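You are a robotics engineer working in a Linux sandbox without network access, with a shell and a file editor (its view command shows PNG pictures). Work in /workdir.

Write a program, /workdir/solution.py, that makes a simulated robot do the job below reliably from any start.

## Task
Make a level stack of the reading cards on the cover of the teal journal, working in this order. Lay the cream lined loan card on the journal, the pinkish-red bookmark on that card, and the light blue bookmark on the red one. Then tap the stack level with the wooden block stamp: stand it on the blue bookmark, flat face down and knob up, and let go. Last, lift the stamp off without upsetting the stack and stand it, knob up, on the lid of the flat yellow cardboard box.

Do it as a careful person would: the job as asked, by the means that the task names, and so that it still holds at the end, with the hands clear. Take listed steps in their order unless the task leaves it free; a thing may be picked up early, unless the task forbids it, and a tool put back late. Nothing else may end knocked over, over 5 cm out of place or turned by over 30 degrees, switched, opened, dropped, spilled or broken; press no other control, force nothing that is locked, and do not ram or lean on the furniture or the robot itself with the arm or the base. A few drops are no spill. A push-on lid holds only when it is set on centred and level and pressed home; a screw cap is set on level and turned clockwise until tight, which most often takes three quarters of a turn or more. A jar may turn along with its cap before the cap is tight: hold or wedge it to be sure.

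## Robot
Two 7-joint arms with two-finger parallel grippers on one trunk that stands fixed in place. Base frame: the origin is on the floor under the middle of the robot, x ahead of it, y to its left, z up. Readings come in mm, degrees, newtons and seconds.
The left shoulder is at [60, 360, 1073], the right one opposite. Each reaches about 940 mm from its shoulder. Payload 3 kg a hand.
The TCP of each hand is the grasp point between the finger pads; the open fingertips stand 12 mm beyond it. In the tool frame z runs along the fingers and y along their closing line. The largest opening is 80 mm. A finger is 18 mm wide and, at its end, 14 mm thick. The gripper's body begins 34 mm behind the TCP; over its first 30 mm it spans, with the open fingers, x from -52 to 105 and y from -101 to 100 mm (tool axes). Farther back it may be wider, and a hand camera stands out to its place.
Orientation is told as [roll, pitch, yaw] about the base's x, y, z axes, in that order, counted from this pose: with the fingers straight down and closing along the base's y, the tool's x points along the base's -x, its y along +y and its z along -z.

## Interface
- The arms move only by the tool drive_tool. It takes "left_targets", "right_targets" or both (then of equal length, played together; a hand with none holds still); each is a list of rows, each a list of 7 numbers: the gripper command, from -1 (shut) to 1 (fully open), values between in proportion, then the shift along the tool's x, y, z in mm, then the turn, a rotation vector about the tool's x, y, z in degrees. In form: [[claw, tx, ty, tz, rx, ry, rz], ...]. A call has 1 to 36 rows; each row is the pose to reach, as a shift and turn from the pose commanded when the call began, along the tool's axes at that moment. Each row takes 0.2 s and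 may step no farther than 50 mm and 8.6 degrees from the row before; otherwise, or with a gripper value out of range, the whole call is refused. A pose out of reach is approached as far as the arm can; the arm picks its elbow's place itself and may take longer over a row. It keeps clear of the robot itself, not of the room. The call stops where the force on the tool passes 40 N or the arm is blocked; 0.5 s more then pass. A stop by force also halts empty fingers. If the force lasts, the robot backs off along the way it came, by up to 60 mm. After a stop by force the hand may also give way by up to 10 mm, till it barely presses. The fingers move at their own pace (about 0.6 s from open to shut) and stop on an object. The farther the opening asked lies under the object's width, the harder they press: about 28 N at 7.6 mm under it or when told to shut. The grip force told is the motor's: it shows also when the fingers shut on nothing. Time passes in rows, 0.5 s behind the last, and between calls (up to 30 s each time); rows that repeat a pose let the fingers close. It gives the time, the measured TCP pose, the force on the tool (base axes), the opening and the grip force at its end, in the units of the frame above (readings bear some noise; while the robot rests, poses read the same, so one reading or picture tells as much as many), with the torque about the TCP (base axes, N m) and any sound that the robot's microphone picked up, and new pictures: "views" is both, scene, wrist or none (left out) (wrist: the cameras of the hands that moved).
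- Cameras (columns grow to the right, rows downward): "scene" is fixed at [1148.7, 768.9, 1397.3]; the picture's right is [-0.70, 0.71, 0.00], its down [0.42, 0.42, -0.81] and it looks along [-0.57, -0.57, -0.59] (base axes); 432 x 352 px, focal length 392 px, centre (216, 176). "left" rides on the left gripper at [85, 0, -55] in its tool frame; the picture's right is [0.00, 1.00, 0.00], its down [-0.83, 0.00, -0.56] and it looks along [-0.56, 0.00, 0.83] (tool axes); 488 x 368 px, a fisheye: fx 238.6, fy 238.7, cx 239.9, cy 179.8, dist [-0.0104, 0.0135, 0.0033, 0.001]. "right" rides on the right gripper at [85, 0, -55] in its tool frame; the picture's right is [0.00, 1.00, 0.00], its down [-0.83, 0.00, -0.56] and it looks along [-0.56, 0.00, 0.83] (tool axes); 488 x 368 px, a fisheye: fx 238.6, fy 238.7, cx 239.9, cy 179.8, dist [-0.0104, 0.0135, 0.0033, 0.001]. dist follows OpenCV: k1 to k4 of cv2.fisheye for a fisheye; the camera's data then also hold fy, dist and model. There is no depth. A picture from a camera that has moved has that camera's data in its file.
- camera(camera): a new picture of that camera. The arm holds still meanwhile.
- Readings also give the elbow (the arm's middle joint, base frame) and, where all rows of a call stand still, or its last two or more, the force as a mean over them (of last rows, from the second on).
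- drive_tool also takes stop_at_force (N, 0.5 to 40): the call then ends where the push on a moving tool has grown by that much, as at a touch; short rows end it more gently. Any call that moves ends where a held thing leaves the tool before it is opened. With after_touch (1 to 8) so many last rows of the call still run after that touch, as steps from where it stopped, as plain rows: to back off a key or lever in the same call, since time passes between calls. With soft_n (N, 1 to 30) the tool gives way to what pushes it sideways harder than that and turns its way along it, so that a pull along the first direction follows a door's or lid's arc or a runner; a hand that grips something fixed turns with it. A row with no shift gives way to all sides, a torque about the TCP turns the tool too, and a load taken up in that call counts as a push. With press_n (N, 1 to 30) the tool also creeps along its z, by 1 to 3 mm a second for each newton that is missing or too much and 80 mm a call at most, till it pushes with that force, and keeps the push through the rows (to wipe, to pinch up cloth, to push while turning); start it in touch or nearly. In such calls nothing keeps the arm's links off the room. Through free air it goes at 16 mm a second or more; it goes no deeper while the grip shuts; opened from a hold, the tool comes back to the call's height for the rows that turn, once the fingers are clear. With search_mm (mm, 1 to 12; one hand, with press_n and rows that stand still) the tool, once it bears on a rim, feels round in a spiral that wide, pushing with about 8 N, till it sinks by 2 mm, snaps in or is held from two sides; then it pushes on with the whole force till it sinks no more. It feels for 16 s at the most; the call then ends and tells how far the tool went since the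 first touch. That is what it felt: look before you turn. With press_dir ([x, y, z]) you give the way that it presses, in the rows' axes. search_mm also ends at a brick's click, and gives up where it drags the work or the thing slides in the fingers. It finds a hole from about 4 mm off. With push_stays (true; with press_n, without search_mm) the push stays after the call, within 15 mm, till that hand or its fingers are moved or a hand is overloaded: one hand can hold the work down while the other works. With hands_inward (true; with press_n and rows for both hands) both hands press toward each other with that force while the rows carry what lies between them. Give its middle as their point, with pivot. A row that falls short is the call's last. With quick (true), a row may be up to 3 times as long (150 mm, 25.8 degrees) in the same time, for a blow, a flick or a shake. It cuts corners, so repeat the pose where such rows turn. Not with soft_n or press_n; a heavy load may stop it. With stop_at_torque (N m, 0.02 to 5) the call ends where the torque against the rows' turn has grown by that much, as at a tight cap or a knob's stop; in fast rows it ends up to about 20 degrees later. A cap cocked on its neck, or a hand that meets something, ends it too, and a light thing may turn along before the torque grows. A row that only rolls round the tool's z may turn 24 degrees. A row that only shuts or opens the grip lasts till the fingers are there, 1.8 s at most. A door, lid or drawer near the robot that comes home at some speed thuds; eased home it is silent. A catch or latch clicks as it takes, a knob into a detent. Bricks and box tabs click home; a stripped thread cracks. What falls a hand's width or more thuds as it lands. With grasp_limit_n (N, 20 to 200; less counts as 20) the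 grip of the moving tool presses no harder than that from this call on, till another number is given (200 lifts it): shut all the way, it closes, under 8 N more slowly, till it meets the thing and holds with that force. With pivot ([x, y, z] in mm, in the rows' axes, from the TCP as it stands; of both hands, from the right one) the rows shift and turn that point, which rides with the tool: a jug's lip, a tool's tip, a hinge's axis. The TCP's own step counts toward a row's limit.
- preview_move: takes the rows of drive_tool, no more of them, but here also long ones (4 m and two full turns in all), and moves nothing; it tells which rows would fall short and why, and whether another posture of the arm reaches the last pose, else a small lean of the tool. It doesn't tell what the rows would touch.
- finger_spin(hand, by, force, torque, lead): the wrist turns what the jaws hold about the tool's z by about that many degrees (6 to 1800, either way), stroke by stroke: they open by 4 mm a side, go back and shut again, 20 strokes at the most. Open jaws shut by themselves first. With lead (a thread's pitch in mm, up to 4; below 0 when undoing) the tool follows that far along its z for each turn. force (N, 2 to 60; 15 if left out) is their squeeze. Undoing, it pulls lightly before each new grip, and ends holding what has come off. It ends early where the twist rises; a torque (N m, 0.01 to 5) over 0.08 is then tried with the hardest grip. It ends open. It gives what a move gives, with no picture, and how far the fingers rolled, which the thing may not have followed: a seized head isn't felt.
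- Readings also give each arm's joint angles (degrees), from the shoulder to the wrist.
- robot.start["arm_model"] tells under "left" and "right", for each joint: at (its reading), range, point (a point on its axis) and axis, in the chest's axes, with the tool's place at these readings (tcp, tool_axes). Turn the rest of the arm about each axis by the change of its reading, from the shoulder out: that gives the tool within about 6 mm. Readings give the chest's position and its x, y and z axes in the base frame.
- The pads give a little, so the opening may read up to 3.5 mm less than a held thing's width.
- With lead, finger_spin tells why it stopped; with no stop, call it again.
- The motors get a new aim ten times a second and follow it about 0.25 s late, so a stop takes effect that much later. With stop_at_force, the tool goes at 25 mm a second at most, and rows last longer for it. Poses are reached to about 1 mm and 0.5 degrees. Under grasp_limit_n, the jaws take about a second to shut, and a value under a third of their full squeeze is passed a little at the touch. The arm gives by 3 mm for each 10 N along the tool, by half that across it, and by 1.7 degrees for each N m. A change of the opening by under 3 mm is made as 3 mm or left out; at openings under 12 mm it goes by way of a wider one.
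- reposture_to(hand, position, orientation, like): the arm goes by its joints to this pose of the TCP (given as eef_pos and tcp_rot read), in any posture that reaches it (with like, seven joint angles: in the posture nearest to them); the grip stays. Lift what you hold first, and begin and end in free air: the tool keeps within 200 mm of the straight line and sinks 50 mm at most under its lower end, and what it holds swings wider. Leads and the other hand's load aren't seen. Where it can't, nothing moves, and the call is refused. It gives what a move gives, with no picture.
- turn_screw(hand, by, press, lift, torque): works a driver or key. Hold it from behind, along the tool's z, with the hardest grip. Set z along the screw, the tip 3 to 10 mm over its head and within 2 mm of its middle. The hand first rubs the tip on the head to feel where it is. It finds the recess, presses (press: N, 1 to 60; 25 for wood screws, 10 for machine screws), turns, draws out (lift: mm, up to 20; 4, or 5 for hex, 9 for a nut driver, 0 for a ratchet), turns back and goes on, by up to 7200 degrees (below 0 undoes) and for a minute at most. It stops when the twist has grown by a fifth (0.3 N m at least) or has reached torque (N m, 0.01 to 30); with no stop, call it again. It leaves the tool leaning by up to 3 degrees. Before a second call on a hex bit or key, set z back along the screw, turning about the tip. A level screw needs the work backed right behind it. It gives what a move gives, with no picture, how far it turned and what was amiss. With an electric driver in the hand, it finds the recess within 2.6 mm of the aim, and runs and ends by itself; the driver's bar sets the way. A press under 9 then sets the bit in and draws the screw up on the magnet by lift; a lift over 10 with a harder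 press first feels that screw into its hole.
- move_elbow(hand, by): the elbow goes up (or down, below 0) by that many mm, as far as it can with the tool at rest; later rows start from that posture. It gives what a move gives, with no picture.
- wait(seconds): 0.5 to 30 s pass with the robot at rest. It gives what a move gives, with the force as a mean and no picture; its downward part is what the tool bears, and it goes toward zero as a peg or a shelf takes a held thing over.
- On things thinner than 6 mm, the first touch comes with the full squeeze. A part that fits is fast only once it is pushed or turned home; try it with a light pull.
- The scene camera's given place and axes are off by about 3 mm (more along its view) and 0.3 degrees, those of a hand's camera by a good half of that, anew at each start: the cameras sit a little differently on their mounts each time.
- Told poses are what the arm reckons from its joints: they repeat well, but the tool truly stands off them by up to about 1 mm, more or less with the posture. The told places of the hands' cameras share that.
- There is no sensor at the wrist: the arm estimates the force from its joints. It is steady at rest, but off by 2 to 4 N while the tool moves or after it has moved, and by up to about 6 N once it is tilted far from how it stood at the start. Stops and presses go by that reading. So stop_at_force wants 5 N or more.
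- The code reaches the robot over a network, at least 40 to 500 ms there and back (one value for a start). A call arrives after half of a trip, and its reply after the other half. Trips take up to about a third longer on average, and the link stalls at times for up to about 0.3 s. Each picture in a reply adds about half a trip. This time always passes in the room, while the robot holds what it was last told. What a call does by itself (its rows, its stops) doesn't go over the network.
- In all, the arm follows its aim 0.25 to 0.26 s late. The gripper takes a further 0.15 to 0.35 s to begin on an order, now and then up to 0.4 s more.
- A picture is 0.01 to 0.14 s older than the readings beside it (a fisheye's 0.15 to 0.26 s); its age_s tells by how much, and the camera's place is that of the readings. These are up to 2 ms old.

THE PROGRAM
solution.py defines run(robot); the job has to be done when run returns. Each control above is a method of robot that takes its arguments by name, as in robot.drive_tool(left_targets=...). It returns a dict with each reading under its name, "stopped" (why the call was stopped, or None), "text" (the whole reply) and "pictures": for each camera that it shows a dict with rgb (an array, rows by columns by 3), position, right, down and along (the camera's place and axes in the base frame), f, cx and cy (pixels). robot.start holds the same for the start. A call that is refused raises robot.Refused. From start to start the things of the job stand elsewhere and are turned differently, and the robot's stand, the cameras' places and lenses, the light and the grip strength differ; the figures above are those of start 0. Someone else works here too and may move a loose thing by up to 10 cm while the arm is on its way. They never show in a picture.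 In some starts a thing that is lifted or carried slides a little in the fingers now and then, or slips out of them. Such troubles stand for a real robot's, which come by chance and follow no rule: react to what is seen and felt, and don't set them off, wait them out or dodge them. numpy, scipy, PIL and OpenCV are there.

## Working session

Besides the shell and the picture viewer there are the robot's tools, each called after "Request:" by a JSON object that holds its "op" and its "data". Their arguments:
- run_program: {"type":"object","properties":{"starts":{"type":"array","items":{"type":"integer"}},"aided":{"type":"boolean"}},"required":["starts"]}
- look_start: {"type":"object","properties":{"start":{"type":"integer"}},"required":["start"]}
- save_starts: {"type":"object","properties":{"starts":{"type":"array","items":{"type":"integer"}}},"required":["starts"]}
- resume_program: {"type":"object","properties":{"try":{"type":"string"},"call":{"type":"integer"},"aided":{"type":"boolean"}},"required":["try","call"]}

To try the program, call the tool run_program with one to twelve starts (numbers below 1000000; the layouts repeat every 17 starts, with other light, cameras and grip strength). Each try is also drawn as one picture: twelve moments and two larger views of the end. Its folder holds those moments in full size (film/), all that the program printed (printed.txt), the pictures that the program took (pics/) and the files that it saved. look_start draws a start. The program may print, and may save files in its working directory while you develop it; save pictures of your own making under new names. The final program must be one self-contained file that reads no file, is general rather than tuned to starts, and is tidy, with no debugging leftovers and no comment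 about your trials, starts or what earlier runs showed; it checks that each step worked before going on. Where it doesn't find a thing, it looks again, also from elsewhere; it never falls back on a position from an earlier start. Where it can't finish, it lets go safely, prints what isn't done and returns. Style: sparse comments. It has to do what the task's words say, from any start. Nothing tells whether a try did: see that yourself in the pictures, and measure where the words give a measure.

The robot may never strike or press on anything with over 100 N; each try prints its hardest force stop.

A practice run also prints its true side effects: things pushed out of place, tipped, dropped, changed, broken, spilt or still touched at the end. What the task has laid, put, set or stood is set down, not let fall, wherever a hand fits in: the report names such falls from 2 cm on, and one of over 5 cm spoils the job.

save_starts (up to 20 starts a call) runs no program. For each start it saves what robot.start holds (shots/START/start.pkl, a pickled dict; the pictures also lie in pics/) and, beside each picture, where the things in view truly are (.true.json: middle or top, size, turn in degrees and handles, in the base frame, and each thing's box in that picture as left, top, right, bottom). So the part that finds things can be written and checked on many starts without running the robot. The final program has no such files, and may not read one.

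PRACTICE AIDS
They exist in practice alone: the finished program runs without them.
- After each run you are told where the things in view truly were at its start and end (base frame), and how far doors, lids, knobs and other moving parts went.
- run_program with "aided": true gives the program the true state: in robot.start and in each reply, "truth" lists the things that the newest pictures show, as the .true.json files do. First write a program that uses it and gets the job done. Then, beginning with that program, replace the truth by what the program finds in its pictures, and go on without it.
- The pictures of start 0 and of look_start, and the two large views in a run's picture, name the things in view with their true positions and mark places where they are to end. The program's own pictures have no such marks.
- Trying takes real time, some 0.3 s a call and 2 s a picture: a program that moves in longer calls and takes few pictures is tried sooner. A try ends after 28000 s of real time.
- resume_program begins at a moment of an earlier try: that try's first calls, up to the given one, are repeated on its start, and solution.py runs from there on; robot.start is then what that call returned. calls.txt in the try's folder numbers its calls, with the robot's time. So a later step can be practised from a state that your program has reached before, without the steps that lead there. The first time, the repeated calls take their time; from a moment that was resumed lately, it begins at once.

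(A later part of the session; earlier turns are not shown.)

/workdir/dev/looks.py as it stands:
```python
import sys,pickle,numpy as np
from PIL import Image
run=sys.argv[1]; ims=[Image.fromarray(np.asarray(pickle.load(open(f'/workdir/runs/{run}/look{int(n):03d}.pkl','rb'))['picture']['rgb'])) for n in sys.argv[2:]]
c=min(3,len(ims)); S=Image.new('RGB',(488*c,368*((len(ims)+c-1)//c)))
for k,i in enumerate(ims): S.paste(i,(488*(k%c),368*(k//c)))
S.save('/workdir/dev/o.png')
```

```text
truly, at the end (base frame, mm): loan card middle [691.0, 105.0, 778.0], turned -17.0 degrees; hand-bound journal middle [695.0, 105.0, 769.0], turned -107.0 degrees; wooden bookmark middle [691.0, 105.0, 780.0], turned 163.0 degrees; wooden bookmark middle [690.0, 104.0, 783.0], turned -18.0 degrees; rubber stamp middle [589.0, -338.0, 818.0], turned -101.0 degrees; book plate box middle [589.0, -342.0, 771.0], turned -129.0 degrees
truly, parts that move: tag embosser lever turns from 0 (shut) to 70 (open) degrees: -0 at the start, -0 to -0 on the way, -0 at the end; tag embosser ram slides from -1 (shut) to 30 (open) mm: -0 at the start, -0 to -0 on the way, -0 at the end; badge press lever turns from 0 (shut) to 70 (open) degrees: -0 at the start, -0 to -0 on the way, -0 at the end; badge press ram slides from -1 (shut) to 34 (open) mm: -0 at the start, -0 to -0 on the way, -0 at the end; nail lamp 60 second button slides from 0 (shut) to 3 (open) mm: -0 at the start, -0 to -0 on the way, -0 at the end; nail lamp 30 second button slides from 0 (shut) to 3 (open) mm: -0 at the start, -0 to -0 on the way, -0 at the end; badge press die slide slides from 0 (shut) to 65 (open) mm: 0 at the start, 0 to 0 on the way, 0 at the end; book press hand wheel turns from 0 (shut) to 1080 (open)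 degrees: 0 at the start, 0 to 0 on the way, 0 at the end
.6 -341.7  862.   -53.9   29.9   -0.2] gap 24.1 F [ 1 -1 -1] q [ 48  68   9  52 -12  31   4] 
[131 282s] picture left
[131 282s] flat box 0.8 1.0 [ 592.2 -341.1  760. ] 51.0
[132 283s] l 1  [ 591.8 -341.   858.5  -53.9   29.9   -0.3] gap 24.1 F [-1  0 -2] q [ 48  70  10  50 -12  32   3] 
[133 284s] l 3 {'stop_at_force': 6} [ 591.9 -341.   847.9  -54.5   30.     0.4] gap 24.1 F [-2  0 -1] q [ 48  71   9  49 -12  31   3] 
[134 286s] l 8 {'stop_at_force': 5} [ 593.  -341.8  841.2  -53.9   30.2   -0.1] gap 24.5 F [-1 -1 -1] q [ 48  72   9  47 -12  31   3] stopped in row 8 (left hand): the force on the tool changed by as much as was asked; the commanded pose now li
[135 287s] l 1  [ 592.5 -341.1  841.2  -53.8   30.2   -0.1] gap 24.5 F [-2  0  1] q [ 48  72   9  48 -12  31   3] 
[136 289s] l 5  [ 592.4 -341.1  841.2  -53.8   30.2   -0.1] gap 60.5 F [-1 -2 -1] q [ 48  72   9  48 -12  30   3] 
[137 291s] l 8  [ 571.5 -312.6  901.7  -53.8   30.2   -0.1] gap 60.5 F [ 1 -3 -2] q [ 46  55  10  71 -13  25   5] 
[138 291s] picture left
[138 291s] flat box 0.53 0.34 [ 572.7 -325.8  760. ] 52.0
[138 291s] stamp [((0.63), [592.0, -337.0]), ((0.51), [735.0, -289.0]), ((0.49), [500.0, -309.0])]
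[138 291s] route 1 [[572.0, -313.0, 902.0, -54.0], [556.0, -313.0, 942.0, -54.0], [542.0, -313.0, 982.0, -54.0]] 0.4 210.0
[138 291s] route 1 [[572.0, -313.0, 902.0, -54.0], [556.0, -313.0, 942.0, -54.0], [542.0, -313.0, 982.0, -54.0]] 0.4 210.0
[139 294s] l 7  [ 541.9 -313.1  981.7  -53.9   29.9    0. ] gap 60.5 F [ 0  0 -1] q [ 47  44  10  78 -12  29   8] 
[140 294s] picture left
[140 294s] flat box 0.49 0.92 [ 592.7 -341.8  760. ] 51.3
[140 294s] route 1 [[542.0, -313.0, 982.0, -54.0], [557.0, -313.0, 942.0, -54.0], [572.0, -313.0, 902.0, -54.0]] 0.4 210.0
[141 296s] l 7  [ 571.7 -312.7  902.   -53.8   30.2   -0.1] gap 60.5 F [-1  0 -1] q [ 46  54  10  71 -13  25   5] 
[141 296s] route 1 [[572.0, -313.0, 902.0, -54.0], [632.0, -104.0, 884.0, -58.0], [692.0, 106.0, 866.0, -62.0]] 2.2 131.0
[142 300s] l 17  [692.  105.4 865.4 -62.3  -0.    0.1] gap 60.5 F [ 0  0 -1] q [ 11  38  13  96 -11  47 -34] 
[143 300s] picture left
[143 300s] flat journal 0.76 1.0 [697.3 104.9 760. ] 163.2
[143 300s] flat blue 0.89 1.0 [692.3 104.7 781.3] 162.2
[143 300s] DONE 5
[143 300s] route 1 [[692.0, 105.0, 865.0, -62.0], [546.0, 278.0, 958.0, -31.0], [400.0, 450.0, 1050.0, 0.0]] 2.5 131.0
[144 304s] l 17  [ 400.3  450.7 1049.    -0.1    0.1   -0.2] gap 60.5 F [-2  0  0] q [-12 -34  -2 155  -1  59 -14]

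start 30: the program ran to its end; ended at 349 s after 167 calls; force stops 1, the hardest at 69 N; side effects: none; picture: runs/008_start30/film.png
truly, at the start (base frame, mm): loan card middle [530.0, 473.0, 760.0], turned 144.0 degrees; hand-bound journal middle [615.0, 194.0, 769.0], turned -172.0 degrees; wooden bookmark middle [594.0, -6.0, 761.0], turned 93.0 degrees; wooden bookmark middle [750.0, -124.0, 761.0], turned -172.0 degrees; rubber stamp middle [678.0, 68.0, 796.0], turned -174.0 degrees; book plate box middle [612.0, -250.0, 771.0], turned 172.0 degrees; tag embosser lever middle [891.0, -133.0, 979.0], turned to -0.0 degrees (shut 0.0, open 70.0); press-on nail set middle [760.0, 355.0, 771.0], turned -83.0 degrees; badge press lever middle [896.0, 119.0, 1064.0], turned to -0.0 degrees (shut 0.0, open 70.0); press-on nail set middle [805.0, 361.0, 771.0], turned -79.0 degrees; leather tag middle [858.0, -232.0, 762.0], turned -83.0 degrees; badge middle [812.0, -11.0, 763.0], turned -83.0 degrees; tag embosser ram middle [907.0, -131.0, 824.0], slid to -0.0 (shut -1.0, open 30.0); press-on nail set middle [849.0, 366.0, 771.0], turned -75.0 degrees; nail lamp 60 second button middle [915.0, 499.0, 852.0], slid to -0.0 (shut 0.0, open 3.0); badge middle [880.0, -3.0, 763.0], turned -74.0 degrees
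truly, at the end (base frame, mm): loan card middle [613.0, 197.0, 778.0], turned 97.0 degrees; hand-bound journal middle [615.0, 194.0, 769.0], turned -172.0 degrees; wooden bookmark middle [614.0, 197.0, 780.0], turned 97.0 degrees; wooden bookmark middle [614.0, 197.0, 783.0], turned -82.0 degrees; rubber stamp middle [613.0, -253.0, 818.0], turned 145.0 degrees; book plate box middle [613.0, -251.0, 771.0], turned 172.0 degrees
truly, parts that move: tag embosser lever turns from 0 (shut) to 70 (open) degrees: -0 at the start, -0 to -0 on the way, -0 at the end; badge press lever turns from 0 (shut) to 70 (open) degrees: -0 at the start, -0 to -0 on the way, -0 at the end; tag embosser ram slides from -1 (shut) to 30 (open) mm: -0 at the start, -0 to -0 on the way, -0 at the end; nail lamp 60 second button slides from 0 (shut) to 3 (open) mm: -0 at the start, -0 to -0 on the way, -0 at the end; badge press ram slides from -1 (shut) to 34 (open) mm: -0 at the start, -0 to -0 on the way, -0 at the end; badge press die slide slides from 0 (shut) to 65 (open) mm: 0 at the start, 0 to 0 on the way, 0 at the end; nail lamp 30 second button slides from 0 (shut) to 3 (open) mm: -0 at the start, -0 to -0 on the way, -0 at the end; book press hand wheel turns from 0 (shut) to 1080 (open) degrees: 0 at the start, 0 to 0 on the way, 0 at the end
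47), [619.0, 221.0])]
[149 315s] l 1  [616.4 214.4 896.8 -98.1  15.1  -0.3] gap 60.2 F [-3  1 -1] q [-22  22  35 122   4  38 -91] 
[150 318s] l 11 {'stop_at_force': 6} [614.9 199.6 843.4 -98.1  14.8   0. ] gap 60.2 F [ 0  1 -2] q [-18  29  32 122   0  32 -88] 
[151 320s] l 5  [614.9 199.6 843.2 -98.1  14.8   0. ] gap 23.1 F [ 0  1 -2] q [-18  29  32 122   0  32 -88] 
[152 322s] l 4  [614.7 199.7 868.8 -98.1  14.7   0. ] gap 23.1 F [ 0 -1 -4] q [-19  26  33 123   2  34 -89] 
[152 322s] route 1 [[615.0, 200.0, 869.0, -98.0], [614.0, -26.0, 865.0, -76.0], [613.0, -251.0, 862.0, -53.0]] 24.0 139.0
[153 325s] l 14  [613.3 -44.1 865.1 -73.7  15.3   0. ] gap 23.1 F [ 0  1 -1] q [ 15  36  21 106  -5  29 -39] 
[154 329s] l 13  [ 613.4 -251.4  861.   -52.9   14.6    0.2] gap 23.1 F [-1  2 -2] q [42 60  9 61 -9 45 -2] 
[155 329s] picture left
[155 329s] flat box 0.83 0.85 [ 612.4 -251.3  759.6] 172.1
[156 330s] l 1  [ 612.8 -251.2  857.8  -52.8   15.2   -0.3] gap 23.1 F [ 1  1 -2] q [42 60  9 62 -8 44 -2] 
[157 332s] l 3 {'stop_at_force': 6} [ 612.2 -251.7  847.   -52.9   15.1    0.2] gap 23.1 F [1 0 0] q [42 61  9 61 -9 43 -2] 
[158 334s] l 8 {'stop_at_force': 5} [ 612.5 -251.4  840.6  -52.9   15.1    0.2] gap 23.1 F [ 1 -1  0] q [42 62  9 61 -9 43 -2] stopped in row 8 (left hand): the force on the tool changed by as much as was asked; the commanded pose now li
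[159 335s] l 1  [ 612.5 -251.4  840.6  -52.9   15.1    0.2] gap 23.1 F [ 1  0 -1] q [42 62  9 61 -9 43 -2] 
[160 337s] l 5  [ 612.5 -251.3  840.6  -52.9   15.1    0.2] gap 60.2 F [ 1  0 -2] q [42 62  9 61 -9 43 -2] 
[161 340s] l 8  [ 600.9 -236.3  909.   -52.9   15.1    0.2] gap 60.2 F [ 1  0 -3] q [41 50 10 71 -8 44 -2] 
[162 340s] picture left
[162 340s] flat box 0.6 0.88 [ 613.2 -248.4  759.6] 171.8
[162 340s] stamp [((0.63), [612.0, -249.0]), ((0.38), [733.0, -380.0]), ((0.35), [547.0, -241.0])]
[162 340s] route 1 [[601.0, -236.0, 909.0, -53.0], [609.0, -19.0, 887.0, -45.0], [616.0, 199.0, 866.0, -38.0]] 2.2 141.0
[163 344s] l 17  [617.5 199.1 865.8 -37.7  -0.1  -0.3] gap 60.2 F [ 0  1 -3] q [ 12  23   4 121  -2  37 -20] 
[164 344s] picture left
[164 344s] flat journal 0.76 1.0 [614.5 196.5 759.6] 98.0
[164 344s] flat blue 0.88 1.0 [613.5 200.2 780.9] 97.7
[164 344s] DONE 5
[164 344s] route 1 [[618.0, 199.0, 866.0, -38.0], [509.0, 325.0, 958.0, -19.0], [400.0, 450.0, 1050.0, 0.0]] 1.9 140.0
[165 348s] l 15  [ 400.4  448.9 1051.    -0.2   -0.1    0.3] gap 60.2 F [ 2 -1 -1] q [ -6 -34  -8 154  -6  60 -10]

start 31: the program ran to its end; ended at 349 s after 163 calls; force stops 0; side effects: none; picture: runs/008_start31/film.png
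truly, at the start (base frame, mm): loan card middle [762.0, 467.0, 760.0], turned 103.0 degrees; hand-bound journal middle [652.0, 279.0, 769.0], turned 136.0 degrees; wooden bookmark middle [789.0, 65.0, 761.0], turned 107.0 degrees; wooden bookmark middle [627.0, -81.0, 761.0], turned -94.0 degrees; rubber stamp middle [836.0, 192.0, 796.0], turned 113.0 degrees; book plate box middle [717.0, -75.0, 771.0], turned -179.0 degrees; tag embosser lever middle [901.0, -210.0, 979.0], turned to -0.0 degrees (shut 0.0, open 70.0); badge middle [832.0, -82.0, 763.0], turned -88.0 degrees; tag embosser ram middle [917.0, -209.0, 824.0], slid to -0.0 (shut -1.0, open 30.0); leather tag middle [860.0, -306.0, 762.0], turned -88.0 degrees; badge middle [900.0, -80.0, 763.0], turned -79.0 degrees; badge press lever middle [926.0, 41.0, 1064.0], turned to -0.0 degrees (shut 0.0, open 70.0); leather tag middle [955.0, -303.0, 762.0], turned -83.0 degrees; badge press ram middle [948.0, 42.0, 853.0], slid to -0.0 (shut -1.0, open 34.0); badge middle [968.0, -77.0, 763.0], turned -70.0 degrees
truly, at the end (base frame, mm): loan card middle [651.0, 281.0, 778.0], turned 51.0 degrees; hand-bound journal middle [652.0, 279.0, 769.0], turned 136.0 degrees; wooden bookmark middle [650.0, 282.0, 780.0], turned 51.0 degrees; wooden bookmark middle [649.0, 281.0, 783.0], turned -129.0 degrees; rubber stamp middle [717.0, -79.0, 818.0], turned 60.0 degrees; book plate box middle [717.0, -75.0, 771.0], turned -179.0 degrees
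truly, parts that move: tag embosser lever turns from 0 (shut) to 70 (open) degrees: -0 at the start, -0 to -0 on the way, -0 at the end; tag embosser ram slides from -1 (shut) to 30 (open) mm: -0 at the start, -0 to -0 on the way, -0 at the end; badge press lever turns from 0 (shut) to 70 (open) degrees: -0 at the start, -0 to -0 on the way, -0 at the end; badge press ram slides from -1 (shut) to 34 (open) mm: -0 at the start, -0 to -0 on the way, -0 at the end; badge press die slide slides from 0 (shut) to 65 (open) mm: 0 at the start, 0 to 0 on the way, 0 at the end; nail lamp 60 second button slides from 0 (shut) to 3 (open) mm: -0 at the start, -0 to -0 on the way, -0 at the end; nail lamp 30 second button slides from 0 (shut) to 3 (open) mm: -0 at the start, -0 to -0 on the way, -0 at the end; book press hand wheel turns from 0 (shut) to 1080 (open) degrees: 0 at the start, 0 to 0 on the way, 0 at the end
45.  -124.9   -0.     0. ] gap 60.2 F [-1  1  0] q [ -23   32   31  116  -26   39 -100] 
[145 318s] l 5  [ 651.3  282.9  845.1 -124.9   -0.     0. ] gap 24.1 F [-2  2  0] q [ -23   32   31  116  -26   39 -101] 
[146 320s] l 4  [ 650.9  282.9  870.1 -124.9   -0.     0. ] gap 24.1 F [0 0 0] q [ -24   29   33  116  -23   41 -102] 
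[146 320s] route 1 [[651.0, 283.0, 870.0, -125.0], [683.0, 104.0, 866.0, -122.0], [715.0, -75.0, 862.0, -119.0]] 24.0 76.0
[147 323s] l 12  [ 686.7   85.8  865.3 -121.6   -0.1    0.1] gap 24.1 F [0 2 1] q [ -2  42  30  94 -26  50 -83] 
[148 326s] l 11  [ 714.7  -74.1  862.8 -119.1    0.1    0. ] gap 24.1 F [0 1 0] q [ 19  64  27  54 -26  68 -76] 
[149 326s] picture left
[149 326s] flat box 0.81 0.82 [717.6 -78.2 760.3] 2.4
[150 328s] l 1  [ 717.1  -78.7  858.6 -117.7   -0.3    0.3] gap 24.1 F [0 0 0] q [ 20  65  27  52 -26  68 -75] 
[151 329s] l 3 {'stop_at_force': 6} [ 717.6  -78.4  847.6 -117.2    0.1    0. ] gap 24.1 F [ 0  2 -1] q [ 20  66  27  51 -26  68 -75] 
[152 331s] l 8 {'stop_at_force': 5} [ 717.7  -78.   842.9 -117.7    0.1   -0.1] gap 24.1 F [0 1 0] q [ 21  67  26  50 -26  68 -75] stopped in row 7 (left hand): the force on the tool changed by as much as was asked; the commanded pose now li
[153 332s] l 1  [ 717.8  -78.1  842.9 -117.7    0.1   -0.1] gap 24.1 F [0 1 0] q [ 21  67  26  50 -26  67 -75] 
[154 335s] l 5  [ 717.3  -77.4  842.7 -117.7    0.1   -0.1] gap 60.2 F [0 1 0] q [ 20  66  27  51 -26  67 -75] 
[155 337s] l 8  [ 718.1  -77.3  912.6 -117.7    0.1   -0.1] gap 60.2 F [1 3 0] q [ 20  62  27  50 -25  73 -76] 
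[156 337s] picture left
[156 337s] flat box 0.64 0.82 [717.4 -76.8 760.3] 1.3
[156 337s] stamp [((0.73), [718.0, -77.0]), ((0.54), [737.0, -47.0]), ((0.52), [853.0, -90.0])]
[156 337s] route 1 [[718.0, -77.0, 913.0, -118.0], [685.0, 102.0, 890.0, -123.0], [651.0, 282.0, 867.0, -128.0]] 2.8 71.0
[157 342s] l 15  [ 650.5  281.7  867.8 -128.5   -0.2   -0.3] gap 60.2 F [-1  0 -1] q [ -22   28   30  117  -22   41 -106] 
[158 342s] picture left
[158 342s] flat journal 0.76 0.93 [652.5 280.4 760.3] 46.4
[158 342s] flat blue 0.86 1.0 [649.1 282.4 781.6] 51.5
[158 342s] DONE 5
[158 342s] route 1 [[650.0, 282.0, 868.0, -128.0], [525.0, 366.0, 959.0, -64.0], [400.0, 450.0, 1050.0, 0.0]] 1.9 125.0
[159 346s] l 13  [513.  373.9 966.4 -58.1   0.4  -0.4] gap 60.2 F [-1  0 -1] q [-28  -8  26 144   6  44 -64] 
[160 349s] l 12  [ 400.5  449.1 1050.8   -0.1    0.2    0.3] gap 60.2 F [0 2 0] q [-39 -37  23 154  16  61 -28]

start 32: the program ran to its end; ended at 199 s after 135 calls; force stops 0; side effects: none; picture: runs/008_start32/film.png
truly, at the start (base frame, mm): loan card middle [657.0, 466.0, 760.0], turned 75.0 degrees; hand-bound journal middle [648.0, 194.0, 769.0], turned 90.0 degrees; wooden bookmark middle [583.0, 50.0, 761.0], turned -64.0 degrees; wooden bookmark middle [649.0, -228.0, 761.0], turned 150.0 degrees; rubber stamp middle [746.0, 369.0, 796.0], turned 83.0 degrees; book plate box middle [842.0, -377.0, 771.0], turned -58.0 degrees; press-on nail set middle [795.0, 356.0, 771.0], turned -84.0 degrees; press-on nail set middle [840.0, 361.0, 771.0], turned -80.0 degrees; tag embosser lever middle [924.0, -132.0, 979.0], turned to -0.0 degrees (shut 0.0, open 70.0); badge press lever middle [930.0, 120.0, 1064.0], turned to -0.0 degrees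 (shut 0.0, open 70.0); press-on nail set middle [884.0, 366.0, 771.0], turned -76.0 degrees; badge middle [846.0, -10.0, 763.0], turned -84.0 degrees; leather tag middle [890.0, -232.0, 762.0], turned -84.0 degrees; nail lamp 60 second button middle [950.0, 499.0, 852.0], slid to -0.0 (shut 0.0, open 3.0); tag embosser ram middle [939.0, -131.0, 824.0], slid to -0.0 (shut -1.0, open 30.0)
truly, at the end (base frame, mm): loan card middle [657.0, 466.0, 760.0], turned 75.0 degrees; hand-bound journal middle [648.0, 194.0, 769.0], turned 90.0 degrees; wooden bookmark middle [583.0, 50.0, 761.0], turned -64.0 degrees; wooden bookmark middle [649.0, -228.0, 761.0], turned 150.0 degrees; rubber stamp middle [746.0, 369.0, 796.0], turned 83.0 degrees; book plate box middle [842.0, -377.0, 771.0], turned -58.0 degrees
truly, parts that move: tag embosser lever turns from 0 (shut) to 70 (open) degrees: -0 at the start, -0 to -0 on the way, -0 at the end; badge press lever turns from 0 (shut) to 70 (open) degrees: -0 at the start, -0 to -0 on the way, -0 at the end; nail lamp 60 second button slides from 0 (shut) to 3 (open) mm: -0 at the start, -0 to -0 on the way, -0 at the end; tag embosser ram slides from -1 (shut) to 30 (open) mm: -0 at the start, -0 to -0 on the way, -0 at the end; badge press ram slides from -1 (shut) to 34 (open) mm: -0 at the start, -0 to -0 on the way, -0 at the end; badge press die slide slides from 0 (shut) to 65 (open) mm: 0 at the start, 0 to 0 on the way, 0 at the end; nail lamp 30 second button slides from 0 (shut) to 3 (open) mm: -0 at the start, -0 to -0 on the way, -0 at the end; nail lamp tray slides from 0 (shut) to 120 (open) mm: 0 at the start, 0 to 0 on the way, 0 at the end
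        ]), np.float64(6.5))
[114 167s] flat box 0.5 0.35 [ 836.5 -377.8  761. ] 121.1
[114 167s] flat journal 0.85 0.88 [647.7 192.7 761. ] -0.1
[114 167s] stamp [((0.59), [743.0, 369.0]), ((0.4), [994.0, 2.0]), ((0.37), [718.0, 370.0])]
[114 167s] flat blue 0.74 0.93 [ 648.4 -231.9  761. ] 149.8
[114 167s] flat red 0.87 0.99 [582.2  48.6 761. ] 115.6
[114 167s] flat card 0.94 0.99 [655.6 465.7 761. ] 75.4
Setback: not found: box
[115 179s] l 8  [ 519.4  200.3 1090.6    0.1    0.1   -0.2] gap 80.1 F [-2  0  0] q [-10 -13  28 128   7  63  14] 
[116 179s] picture left
[117 181s] l 6  [ 690.3  140.5 1050.2    0.1    0.1   -0.1] gap 80.1 F [-2  1  1] q [ -7  25  31  92 -13  67  27] 
[118 181s] picture left
[119 184s] l 6  [ 690.4  339.1 1050.2   -0.1    0.     0.2] gap 80.1 F [-1 -1  1] q [-21  17  25 101  -8  64   7] 
[120 184s] picture left
[121 186s] l 6  [ 639.4  540.4 1050.    -0.1    0.1   -0.1] gap 80.1 F [0 0 1] q [-33  12  17 107  -4  62 -15] 
[122 186s] picture left
[123 188s] l 6  [ 401.5  449.6 1050.1   -0.1    0.1   -0. ] gap 80.1 F [-2 -1  1] q [-32 -35  16 154  11  60 -24] 
[124 191s] r 8  [ 519.  -199.9 1089.8    0.3    0.1   -0.1] gap 80.1 F [-1 -1  1] q [-10 -13  28 128   7  63  14] 
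[125 191s] picture right
[126 193s] r 6  [ 689.9 -140.1 1049.9   -0.3    0.1   -0.1] gap 80.1 F [-2 -1  1] q [ -7  25  31  92 -14  67  28] 
[127 193s] picture right
[128 196s] r 6  [ 691.2 -339.2 1049.7   -0.2    0.1    0.3] gap 80.1 F [-4  0  3] q [-21  17  26 101  -8  64   7] 
[129 196s] picture right
[130 197s] r 6  [ 640.1 -541.1 1050.     0.4   -0.1   -0.2] gap 80.1 F [-2 -1  2] q [-33  12  17 107  -4  62 -15] 
[131 197s] picture right
[132 199s] r 6  [ 400.2 -449.1 1050.4   -0.2    0.2    0.1] gap 80.1 F [-2 -1  2] q [-32 -36  16 154  11  60 -24] 
[133 199s] edge 0.6986309982262572 (array([551.55463923,  -0.96222732, 761.        ]), np.float64(6.5))
[133 199s] flat box 0.58 0.49 [ 837.5 -377.5  761. ] 121.9
[133 199s] flat journal 0.87 0.95 [647.8 193.  761. ] -0.6
[133 199s] stamp [((0.55), [745.0, 369.0]), ((0.46), [464.0, 523.0]), ((0.42), [464.0, 512.0])]
[133 199s] flat blue 0.85 0.99 [ 648.3 -231.1  761. ] 149.8
[133 199s] flat red 0.87 1.0 [582.3  48.8 761. ] 115.7
[133 199s] flat card 0.86 0.98 [655.6 466.8 761. ] 75.4
Setback: not found: box
Not done: lay the loan card on the journal
Not done: lay the red bookmark on the card
Not done: lay the blue bookmark on the red one
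Not done: tap the stack with the stamp
Not done: stand the stamp on the box

start 33: the program ran to its end; ended at 456 s after 216 calls; force stops 0; side effects: none; picture: runs/008_start33/film.png
truly, at the start (base frame, mm): loan card middle [708.0, 402.0, 760.0], turned -157.0 degrees; hand-bound journal middle [653.0, 242.0, 769.0], turned 127.0 degrees; wooden bookmark middle [630.0, -84.0, 761.0], turned 155.0 degrees; wooden bookmark middle [580.0, -180.0, 761.0], turned -173.0 degrees; rubber stamp middle [835.0, -91.0, 796.0], turned 75.0 degrees; book plate box middle [640.0, -300.0, 771.0], turned -108.0 degrees; tag embosser lever middle [870.0, -312.0, 979.0], turned to -0.0 degrees (shut 0.0, open 70.0); badge middle [819.0, -176.0, 763.0], turned -96.0 degrees; tag embosser ram middle [885.0, -313.0, 824.0], slid to -0.0 (shut -1.0, open 30.0); press-on nail set middle [847.0, 193.0, 771.0], turned -96.0 degrees; leather tag middle [815.0, -402.0, 762.0], turned -96.0 degrees; badge press lever middle [929.0, -67.0, 1064.0], turned to -0.0 degrees (shut 0.0, open 70.0); badge middle [886.0, -183.0, 763.0], turned -87.0 degrees; press-on nail set middle [892.0, 189.0, 771.0], turned -92.0 degrees; badge press ram middle [951.0, -69.0, 853.0], slid to -0.0 (shut -1.0, open 34.0); press-on nail set middle [937.0, 184.0, 771.0], turned -88.0 degrees
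truly, at the end (base frame, mm): loan card middle [657.0, 241.0, 778.0], turned 36.0 degrees; hand-bound journal middle [653.0, 242.0, 769.0], turned 127.0 degrees; wooden bookmark middle [658.0, 240.0, 780.0], turned -144.0 degrees; wooden bookmark middle [657.0, 239.0, 783.0], turned -144.0 degrees; rubber stamp middle [636.0, -300.0, 818.0], turned 108.0 degrees; book plate box middle [640.0, -300.0, 771.0], turned -108.0 degrees
truly, parts that move: tag embosser lever turns from 0 (shut) to 70 (open) degrees: -0 at the start, -0 to -0 on the way, -0 at the end; tag embosser ram slides from -1 (shut) to 30 (open) mm: -0 at the start, -0 to -0 on the way, -0 at the end; badge press lever turns from 0 (shut) to 70 (open) degrees: -0 at the start, -0 to -0 on the way, -0 at the end; badge press ram slides from -1 (shut) to 34 (open) mm: -0 at the start, -0 to -0 on the way, -0 at the end; nail lamp 60 second button slides from 0 (shut) to 3 (open) mm: -0 at the start, -0 to -0 on the way, -0 at the end; nail lamp 30 second button slides from 0 (shut) to 3 (open) mm: -0 at the start, -0 to -0 on the way, -0 at the end; badge press die slide slides from 0 (shut) to 65 (open) mm: 0 at the start, 0 to 0 on the way, 0 at the end; book press hand wheel turns from 0 (shut) to 1080 (open) degrees: 0 at the start, 0 to 0 on the way, 0 at the end
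q [  3 -29   6 142   3  67   7] 
[193 416s] picture left
[194 418s] l 6  [ 619.5  229.2 1070.3   -0.    -0.     0. ] gap 51.8 F [ 1 -2 -1] q [  4   5   9 113  -1  63  14] 
[195 418s] picture left
[196 420s] l 6  [ 620.5  430.7 1070.2    0.1   -0.     0. ] gap 51.8 F [ 0 -1 -2] q [ -7   3   0 115   0  62  -7] 
[197 420s] picture left
[198 423s] l 6  [ 571.1  629.3 1070.4    0.    -0.     0. ] gap 51.8 F [ 0  0 -2] q [-18   5 -10 112   1  63 -28] 
[199 423s] picture left
[200 426s] l 6  [ 398.4  450.4 1049.3    0.1    0.1    0.1] gap 51.8 F [ 1  0 -1] q [-12 -34  -2 155  -2  59 -14] 
[201 428s] r 5  [ 450.4 -290.4 1110.1    0.1   -0.2    0.1] gap 59.7 F [ 0 -1  0] q [-29 -34  34 140  20  71  -7] 
[202 428s] picture right
[203 430s] r 6  [ 620.1 -230.8 1070.1    0.     0.2    0. ] gap 59.7 F [1 0 0] q [-36   7  50 113  -6  62  17] 
[204 430s] picture right
[205 432s] r 6  [ 619.7 -430.2 1070.5   -0.3   -0.1   -0.2] gap 59.7 F [ 1  0 -1] q [-45   4  39 115  -3  62  -5] 
[206 432s] picture right
[207 435s] r 6  [ 570.2 -629.9 1069.8    0.    -0.1    0. ] gap 59.7 F [ 1  0 -1] q [-54   6  27 112  -3  63 -26] 
[208 435s] picture right
[209 437s] r 6  [ 398.8 -449.8 1049.     0.    -0.    -0.1] gap 59.7 F [ 0 -1 -1] q [-42 -38  26 154  18  62 -30] 
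[209 437s] right reposture [ 400.2 -450.1 1049.6   -0.1   -0.1   -0.1] [-14. -34.  -0. 155.  -0.  60. -14.] like [-15. -34.  -0. 155.  -0.  59. -15.] None
[210 437s] flat box 0.44 0.8 [ 644.1 -304.9  760.7] 71.7
[210 437s] flat journal 0.65 0.96 [654.3 237.8 760.7] 36.3
[210 437s] stamp [((0.41), [625.0, -301.0]), ((0.39), [638.0, -324.0]), ((0.34), [1028.0, 732.0])]
[210 437s] stamp [((0.3), [578.0, 362.0]), ((0.29), [710.0, 308.0]), ((0.28), [700.0, 327.0])]
[210 437s] stamp [((0.63), [638.0, -306.0]), ((0.32), [632.0, -329.0]), ((0.31), [516.0, -446.0])]
[210 437s] flat blue 0.77 0.89 [657.4 235.4 782. ] 35.0
[210 437s] route 1 [[398.0, 450.0, 1049.0, 0.0], [528.0, 343.0, 958.0, -5.0], [657.0, 235.0, 867.0, -10.0]] 1.9 178.0
[211 451s] l 15  [657.3 233.9 867.4 -10.1  -0.   -0.1] gap 51.8 F [ 0  0 -1] q [  3  27   9 114  -6  40   6] 
[212 451s] picture left
[212 451s] flat journal 0.75 0.86 [651.5 238.9 760.7] 36.9
[212 451s] flat blue 0.89 0.95 [656.2 235.7 782. ] 35.9
[212 451s] DONE 5
[212 451s] route 1 [[657.0, 234.0, 867.0, -10.0], [529.0, 342.0, 959.0, -5.0], [400.0, 450.0, 1050.0, 0.0]] 1.9 178.0
[213 456s] l 15  [ 399.8  451.1 1049.7   -0.2    0.1   -0.1] gap 51.8 F [ 1 -1 -2] q [-12 -34  -3 155  -2  59 -14]

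start 34: the program ran to its end; ended at 335 s after 158 calls; force stops 0; side effects: none; picture: runs/008_start34/film.png
truly, at the start (base frame, mm): loan card middle [584.0, 507.0, 760.0], turned 117.0 degrees; hand-bound journal middle [674.0, 190.0, 769.0], turned -137.0 degrees; wooden bookmark middle [663.0, -33.0, 761.0], turned 132.0 degrees; wooden bookmark middle [623.0, -285.0, 761.0], turned -65.0 degrees; rubber stamp middle [871.0, 451.0, 796.0], turned 42.0 degrees; book plate box middle [787.0, -142.0, 771.0], turned 3.0 degrees; tag embosser lever middle [941.0, -147.0, 979.0], turned to -0.0 degrees (shut 0.0, open 70.0); badge middle [864.0, -24.0, 763.0], turned -84.0 degrees; tag embosser ram middle [957.0, -145.0, 824.0], slid to -0.0 (shut -1.0, open 30.0); leather tag middle [906.0, -246.0, 762.0], turned -84.0 degrees; press-on nail set middle [817.0, 343.0, 771.0], turned -84.0 degrees; badge press lever middle [950.0, 105.0, 1064.0], turned to -0.0 degrees (shut 0.0, open 70.0); badge middle [932.0, -17.0, 763.0], turned -75.0 degrees; press-on nail set middle [862.0, 348.0, 771.0], turned -80.0 degrees; leather tag middle [1001.0, -236.0, 762.0], turned -79.0 degrees; badge press ram middle [972.0, 108.0, 853.0], slid to -0.0 (shut -1.0, open 34.0)
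truly, at the end (base frame, mm): loan card middle [676.0, 191.0, 778.0], turned 133.0 degrees; hand-bound journal middle [674.0, 190.0, 769.0], turned -137.0 degrees; wooden bookmark middle [675.0, 190.0, 780.0], turned 133.0 degrees; wooden bookmark middle [673.0, 188.0, 783.0], turned -47.0 degrees; rubber stamp middle [785.0, -141.0, 818.0], turned -22.0 degrees; book plate box middle [788.0, -142.0, 771.0], turned 3.0 degrees
truly, parts that move: tag embosser lever turns from 0 (shut) to 70 (open) degrees: -0 at the start, -0 to -0 on the way, -0 at the end; tag embosser ram slides from -1 (shut) to 30 (open) mm: -0 at the start, -0 to -0 on the way, -0 at the end; badge press lever turns from 0 (shut) to 70 (open) degrees: -0 at the start, -0 to -0 on the way, -0 at the end; badge press ram slides from -1 (shut) to 34 (open) mm: -0 at the start, -0 to -0 on the way, -0 at the end; badge press die slide slides from 0 (shut) to 65 (open) mm: 0 at the start, 0 to 0 on the way, 0 at the end; nail lamp 60 second button slides from 0 (shut) to 3 (open) mm: -0 at the start, -0 to -0 on the way, -0 at the end; nail lamp 30 second button slides from 0 (shut) to 3 (open) mm: -0 at the start, -0 to -0 on the way, -0 at the end; book press hand wheel turns from 0 (shut) to 1080 (open) degrees: 0 at the start, 0 to 0 on the way, 0 at the end
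s] l 21  [ 789.8 -141.4  862.9  -57.    39.9   -0.4] gap 23.8 F [-1  0  0] q [ 22  71  22  54   2  23 -35] 
[143 310s] picture left
[143 310s] flat box 0.68 0.63 [ 786.5 -139.8  760.8] 4.2
[144 312s] l 1  [ 787.1 -139.4  858.5  -55.9   40.1    0.2] gap 23.8 F [0 0 1] q [ 22  70  21  56   2  20 -34] 
[145 313s] l 2 {'stop_at_force': 6} [ 786.4 -140.2  848.6  -55.9   40.1    0.2] gap 23.8 F [-1  0  1] q [ 22  71  21  55   1  20 -34] 
[146 316s] l 8 {'stop_at_force': 5} [ 786.9 -139.4  843.7  -55.8   39.6    0.1] gap 23.8 F [ 0 -2  2] q [ 22  72  21  54   1  20 -34] stopped in row 7 (left hand): the force on the tool changed by as much as was asked; the commanded pose now li
[147 317s] l 1  [ 786.4 -140.5  843.4  -55.8   39.6    0.1] gap 23.8 F [ 0 -1  2] q [ 22  72  21  54   1  20 -34] 
[148 319s] l 5  [ 786.4 -140.4  843.4  -55.8   39.6    0.1] gap 59.8 F [ 0 -1  1] q [ 22  72  21  54   1  20 -34] 
[149 321s] l 8  [ 761.1 -103.1  897.6  -55.8   39.6    0.1] gap 59.8 F [ 1 -2  0] q [ 16  56  24  77   3  14 -35] 
[150 321s] picture left
[150 321s] flat box 0.47 0.44 [ 787.2 -140.1  760.8] 5.0
[150 321s] stamp [((0.7), [787.0, -144.0]), ((0.66), [894.0, -195.0]), ((0.48), [853.0, -55.0])]
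[150 321s] route 1 [[761.0, -103.0, 898.0, -56.0], [746.0, -103.0, 938.0, -56.0], [731.0, -103.0, 978.0, -56.0]] 0.4 98.0
[150 321s] route 1 [[761.0, -103.0, 898.0, -56.0], [746.0, -103.0, 938.0, -56.0], [731.0, -103.0, 978.0, -56.0]] 0.4 98.0
[151 324s] l 7  [ 731.3 -102.8  977.6  -55.8   39.6    0.1] gap 59.8 F [0 0 1] q [ 14  43  25  87   4  16 -32] 
[152 324s] picture left
[152 324s] flat box 0.56 0.72 [ 787.  -142.1  760.8] 4.0
[152 324s] route 1 [[731.0, -103.0, 978.0, -56.0], [746.0, -103.0, 938.0, -56.0], [761.0, -103.0, 898.0, -56.0]] 0.4 98.0
[153 327s] l 7  [ 761.4 -103.3  897.8  -55.8   39.6    0.1] gap 59.8 F [-1 -1  1] q [ 15  56  24  77   2  14 -35] 
[153 327s] route 1 [[761.0, -103.0, 898.0, -56.0], [717.0, 43.0, 882.0, -51.0], [672.0, 190.0, 867.0, -47.0]] 1.6 96.0
[154 331s] l 13  [671.9 190.  865.9 -46.8   0.1  -0.1] gap 59.8 F [ 0  0 -1] q [  8  30   8 108  -6  42 -28] 
[155 331s] picture left
[155 331s] flat journal 0.75 0.95 [672.8 189.9 760.8] 133.1
[155 331s] flat blue 0.88 1.0 [671.7 188.6 782.1] 133.6
[155 331s] DONE 5
[155 331s] route 1 [[672.0, 190.0, 866.0, -47.0], [536.0, 320.0, 958.0, -23.0], [400.0, 450.0, 1050.0, 0.0]] 2.1 125.0
[156 335s] l 15  [ 399.9  450.7 1049.1   -0.1   -0.     0. ] gap 59.8 F [ 2 -2 -2] q [-10 -34  -5 155  -3  59 -12]
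```

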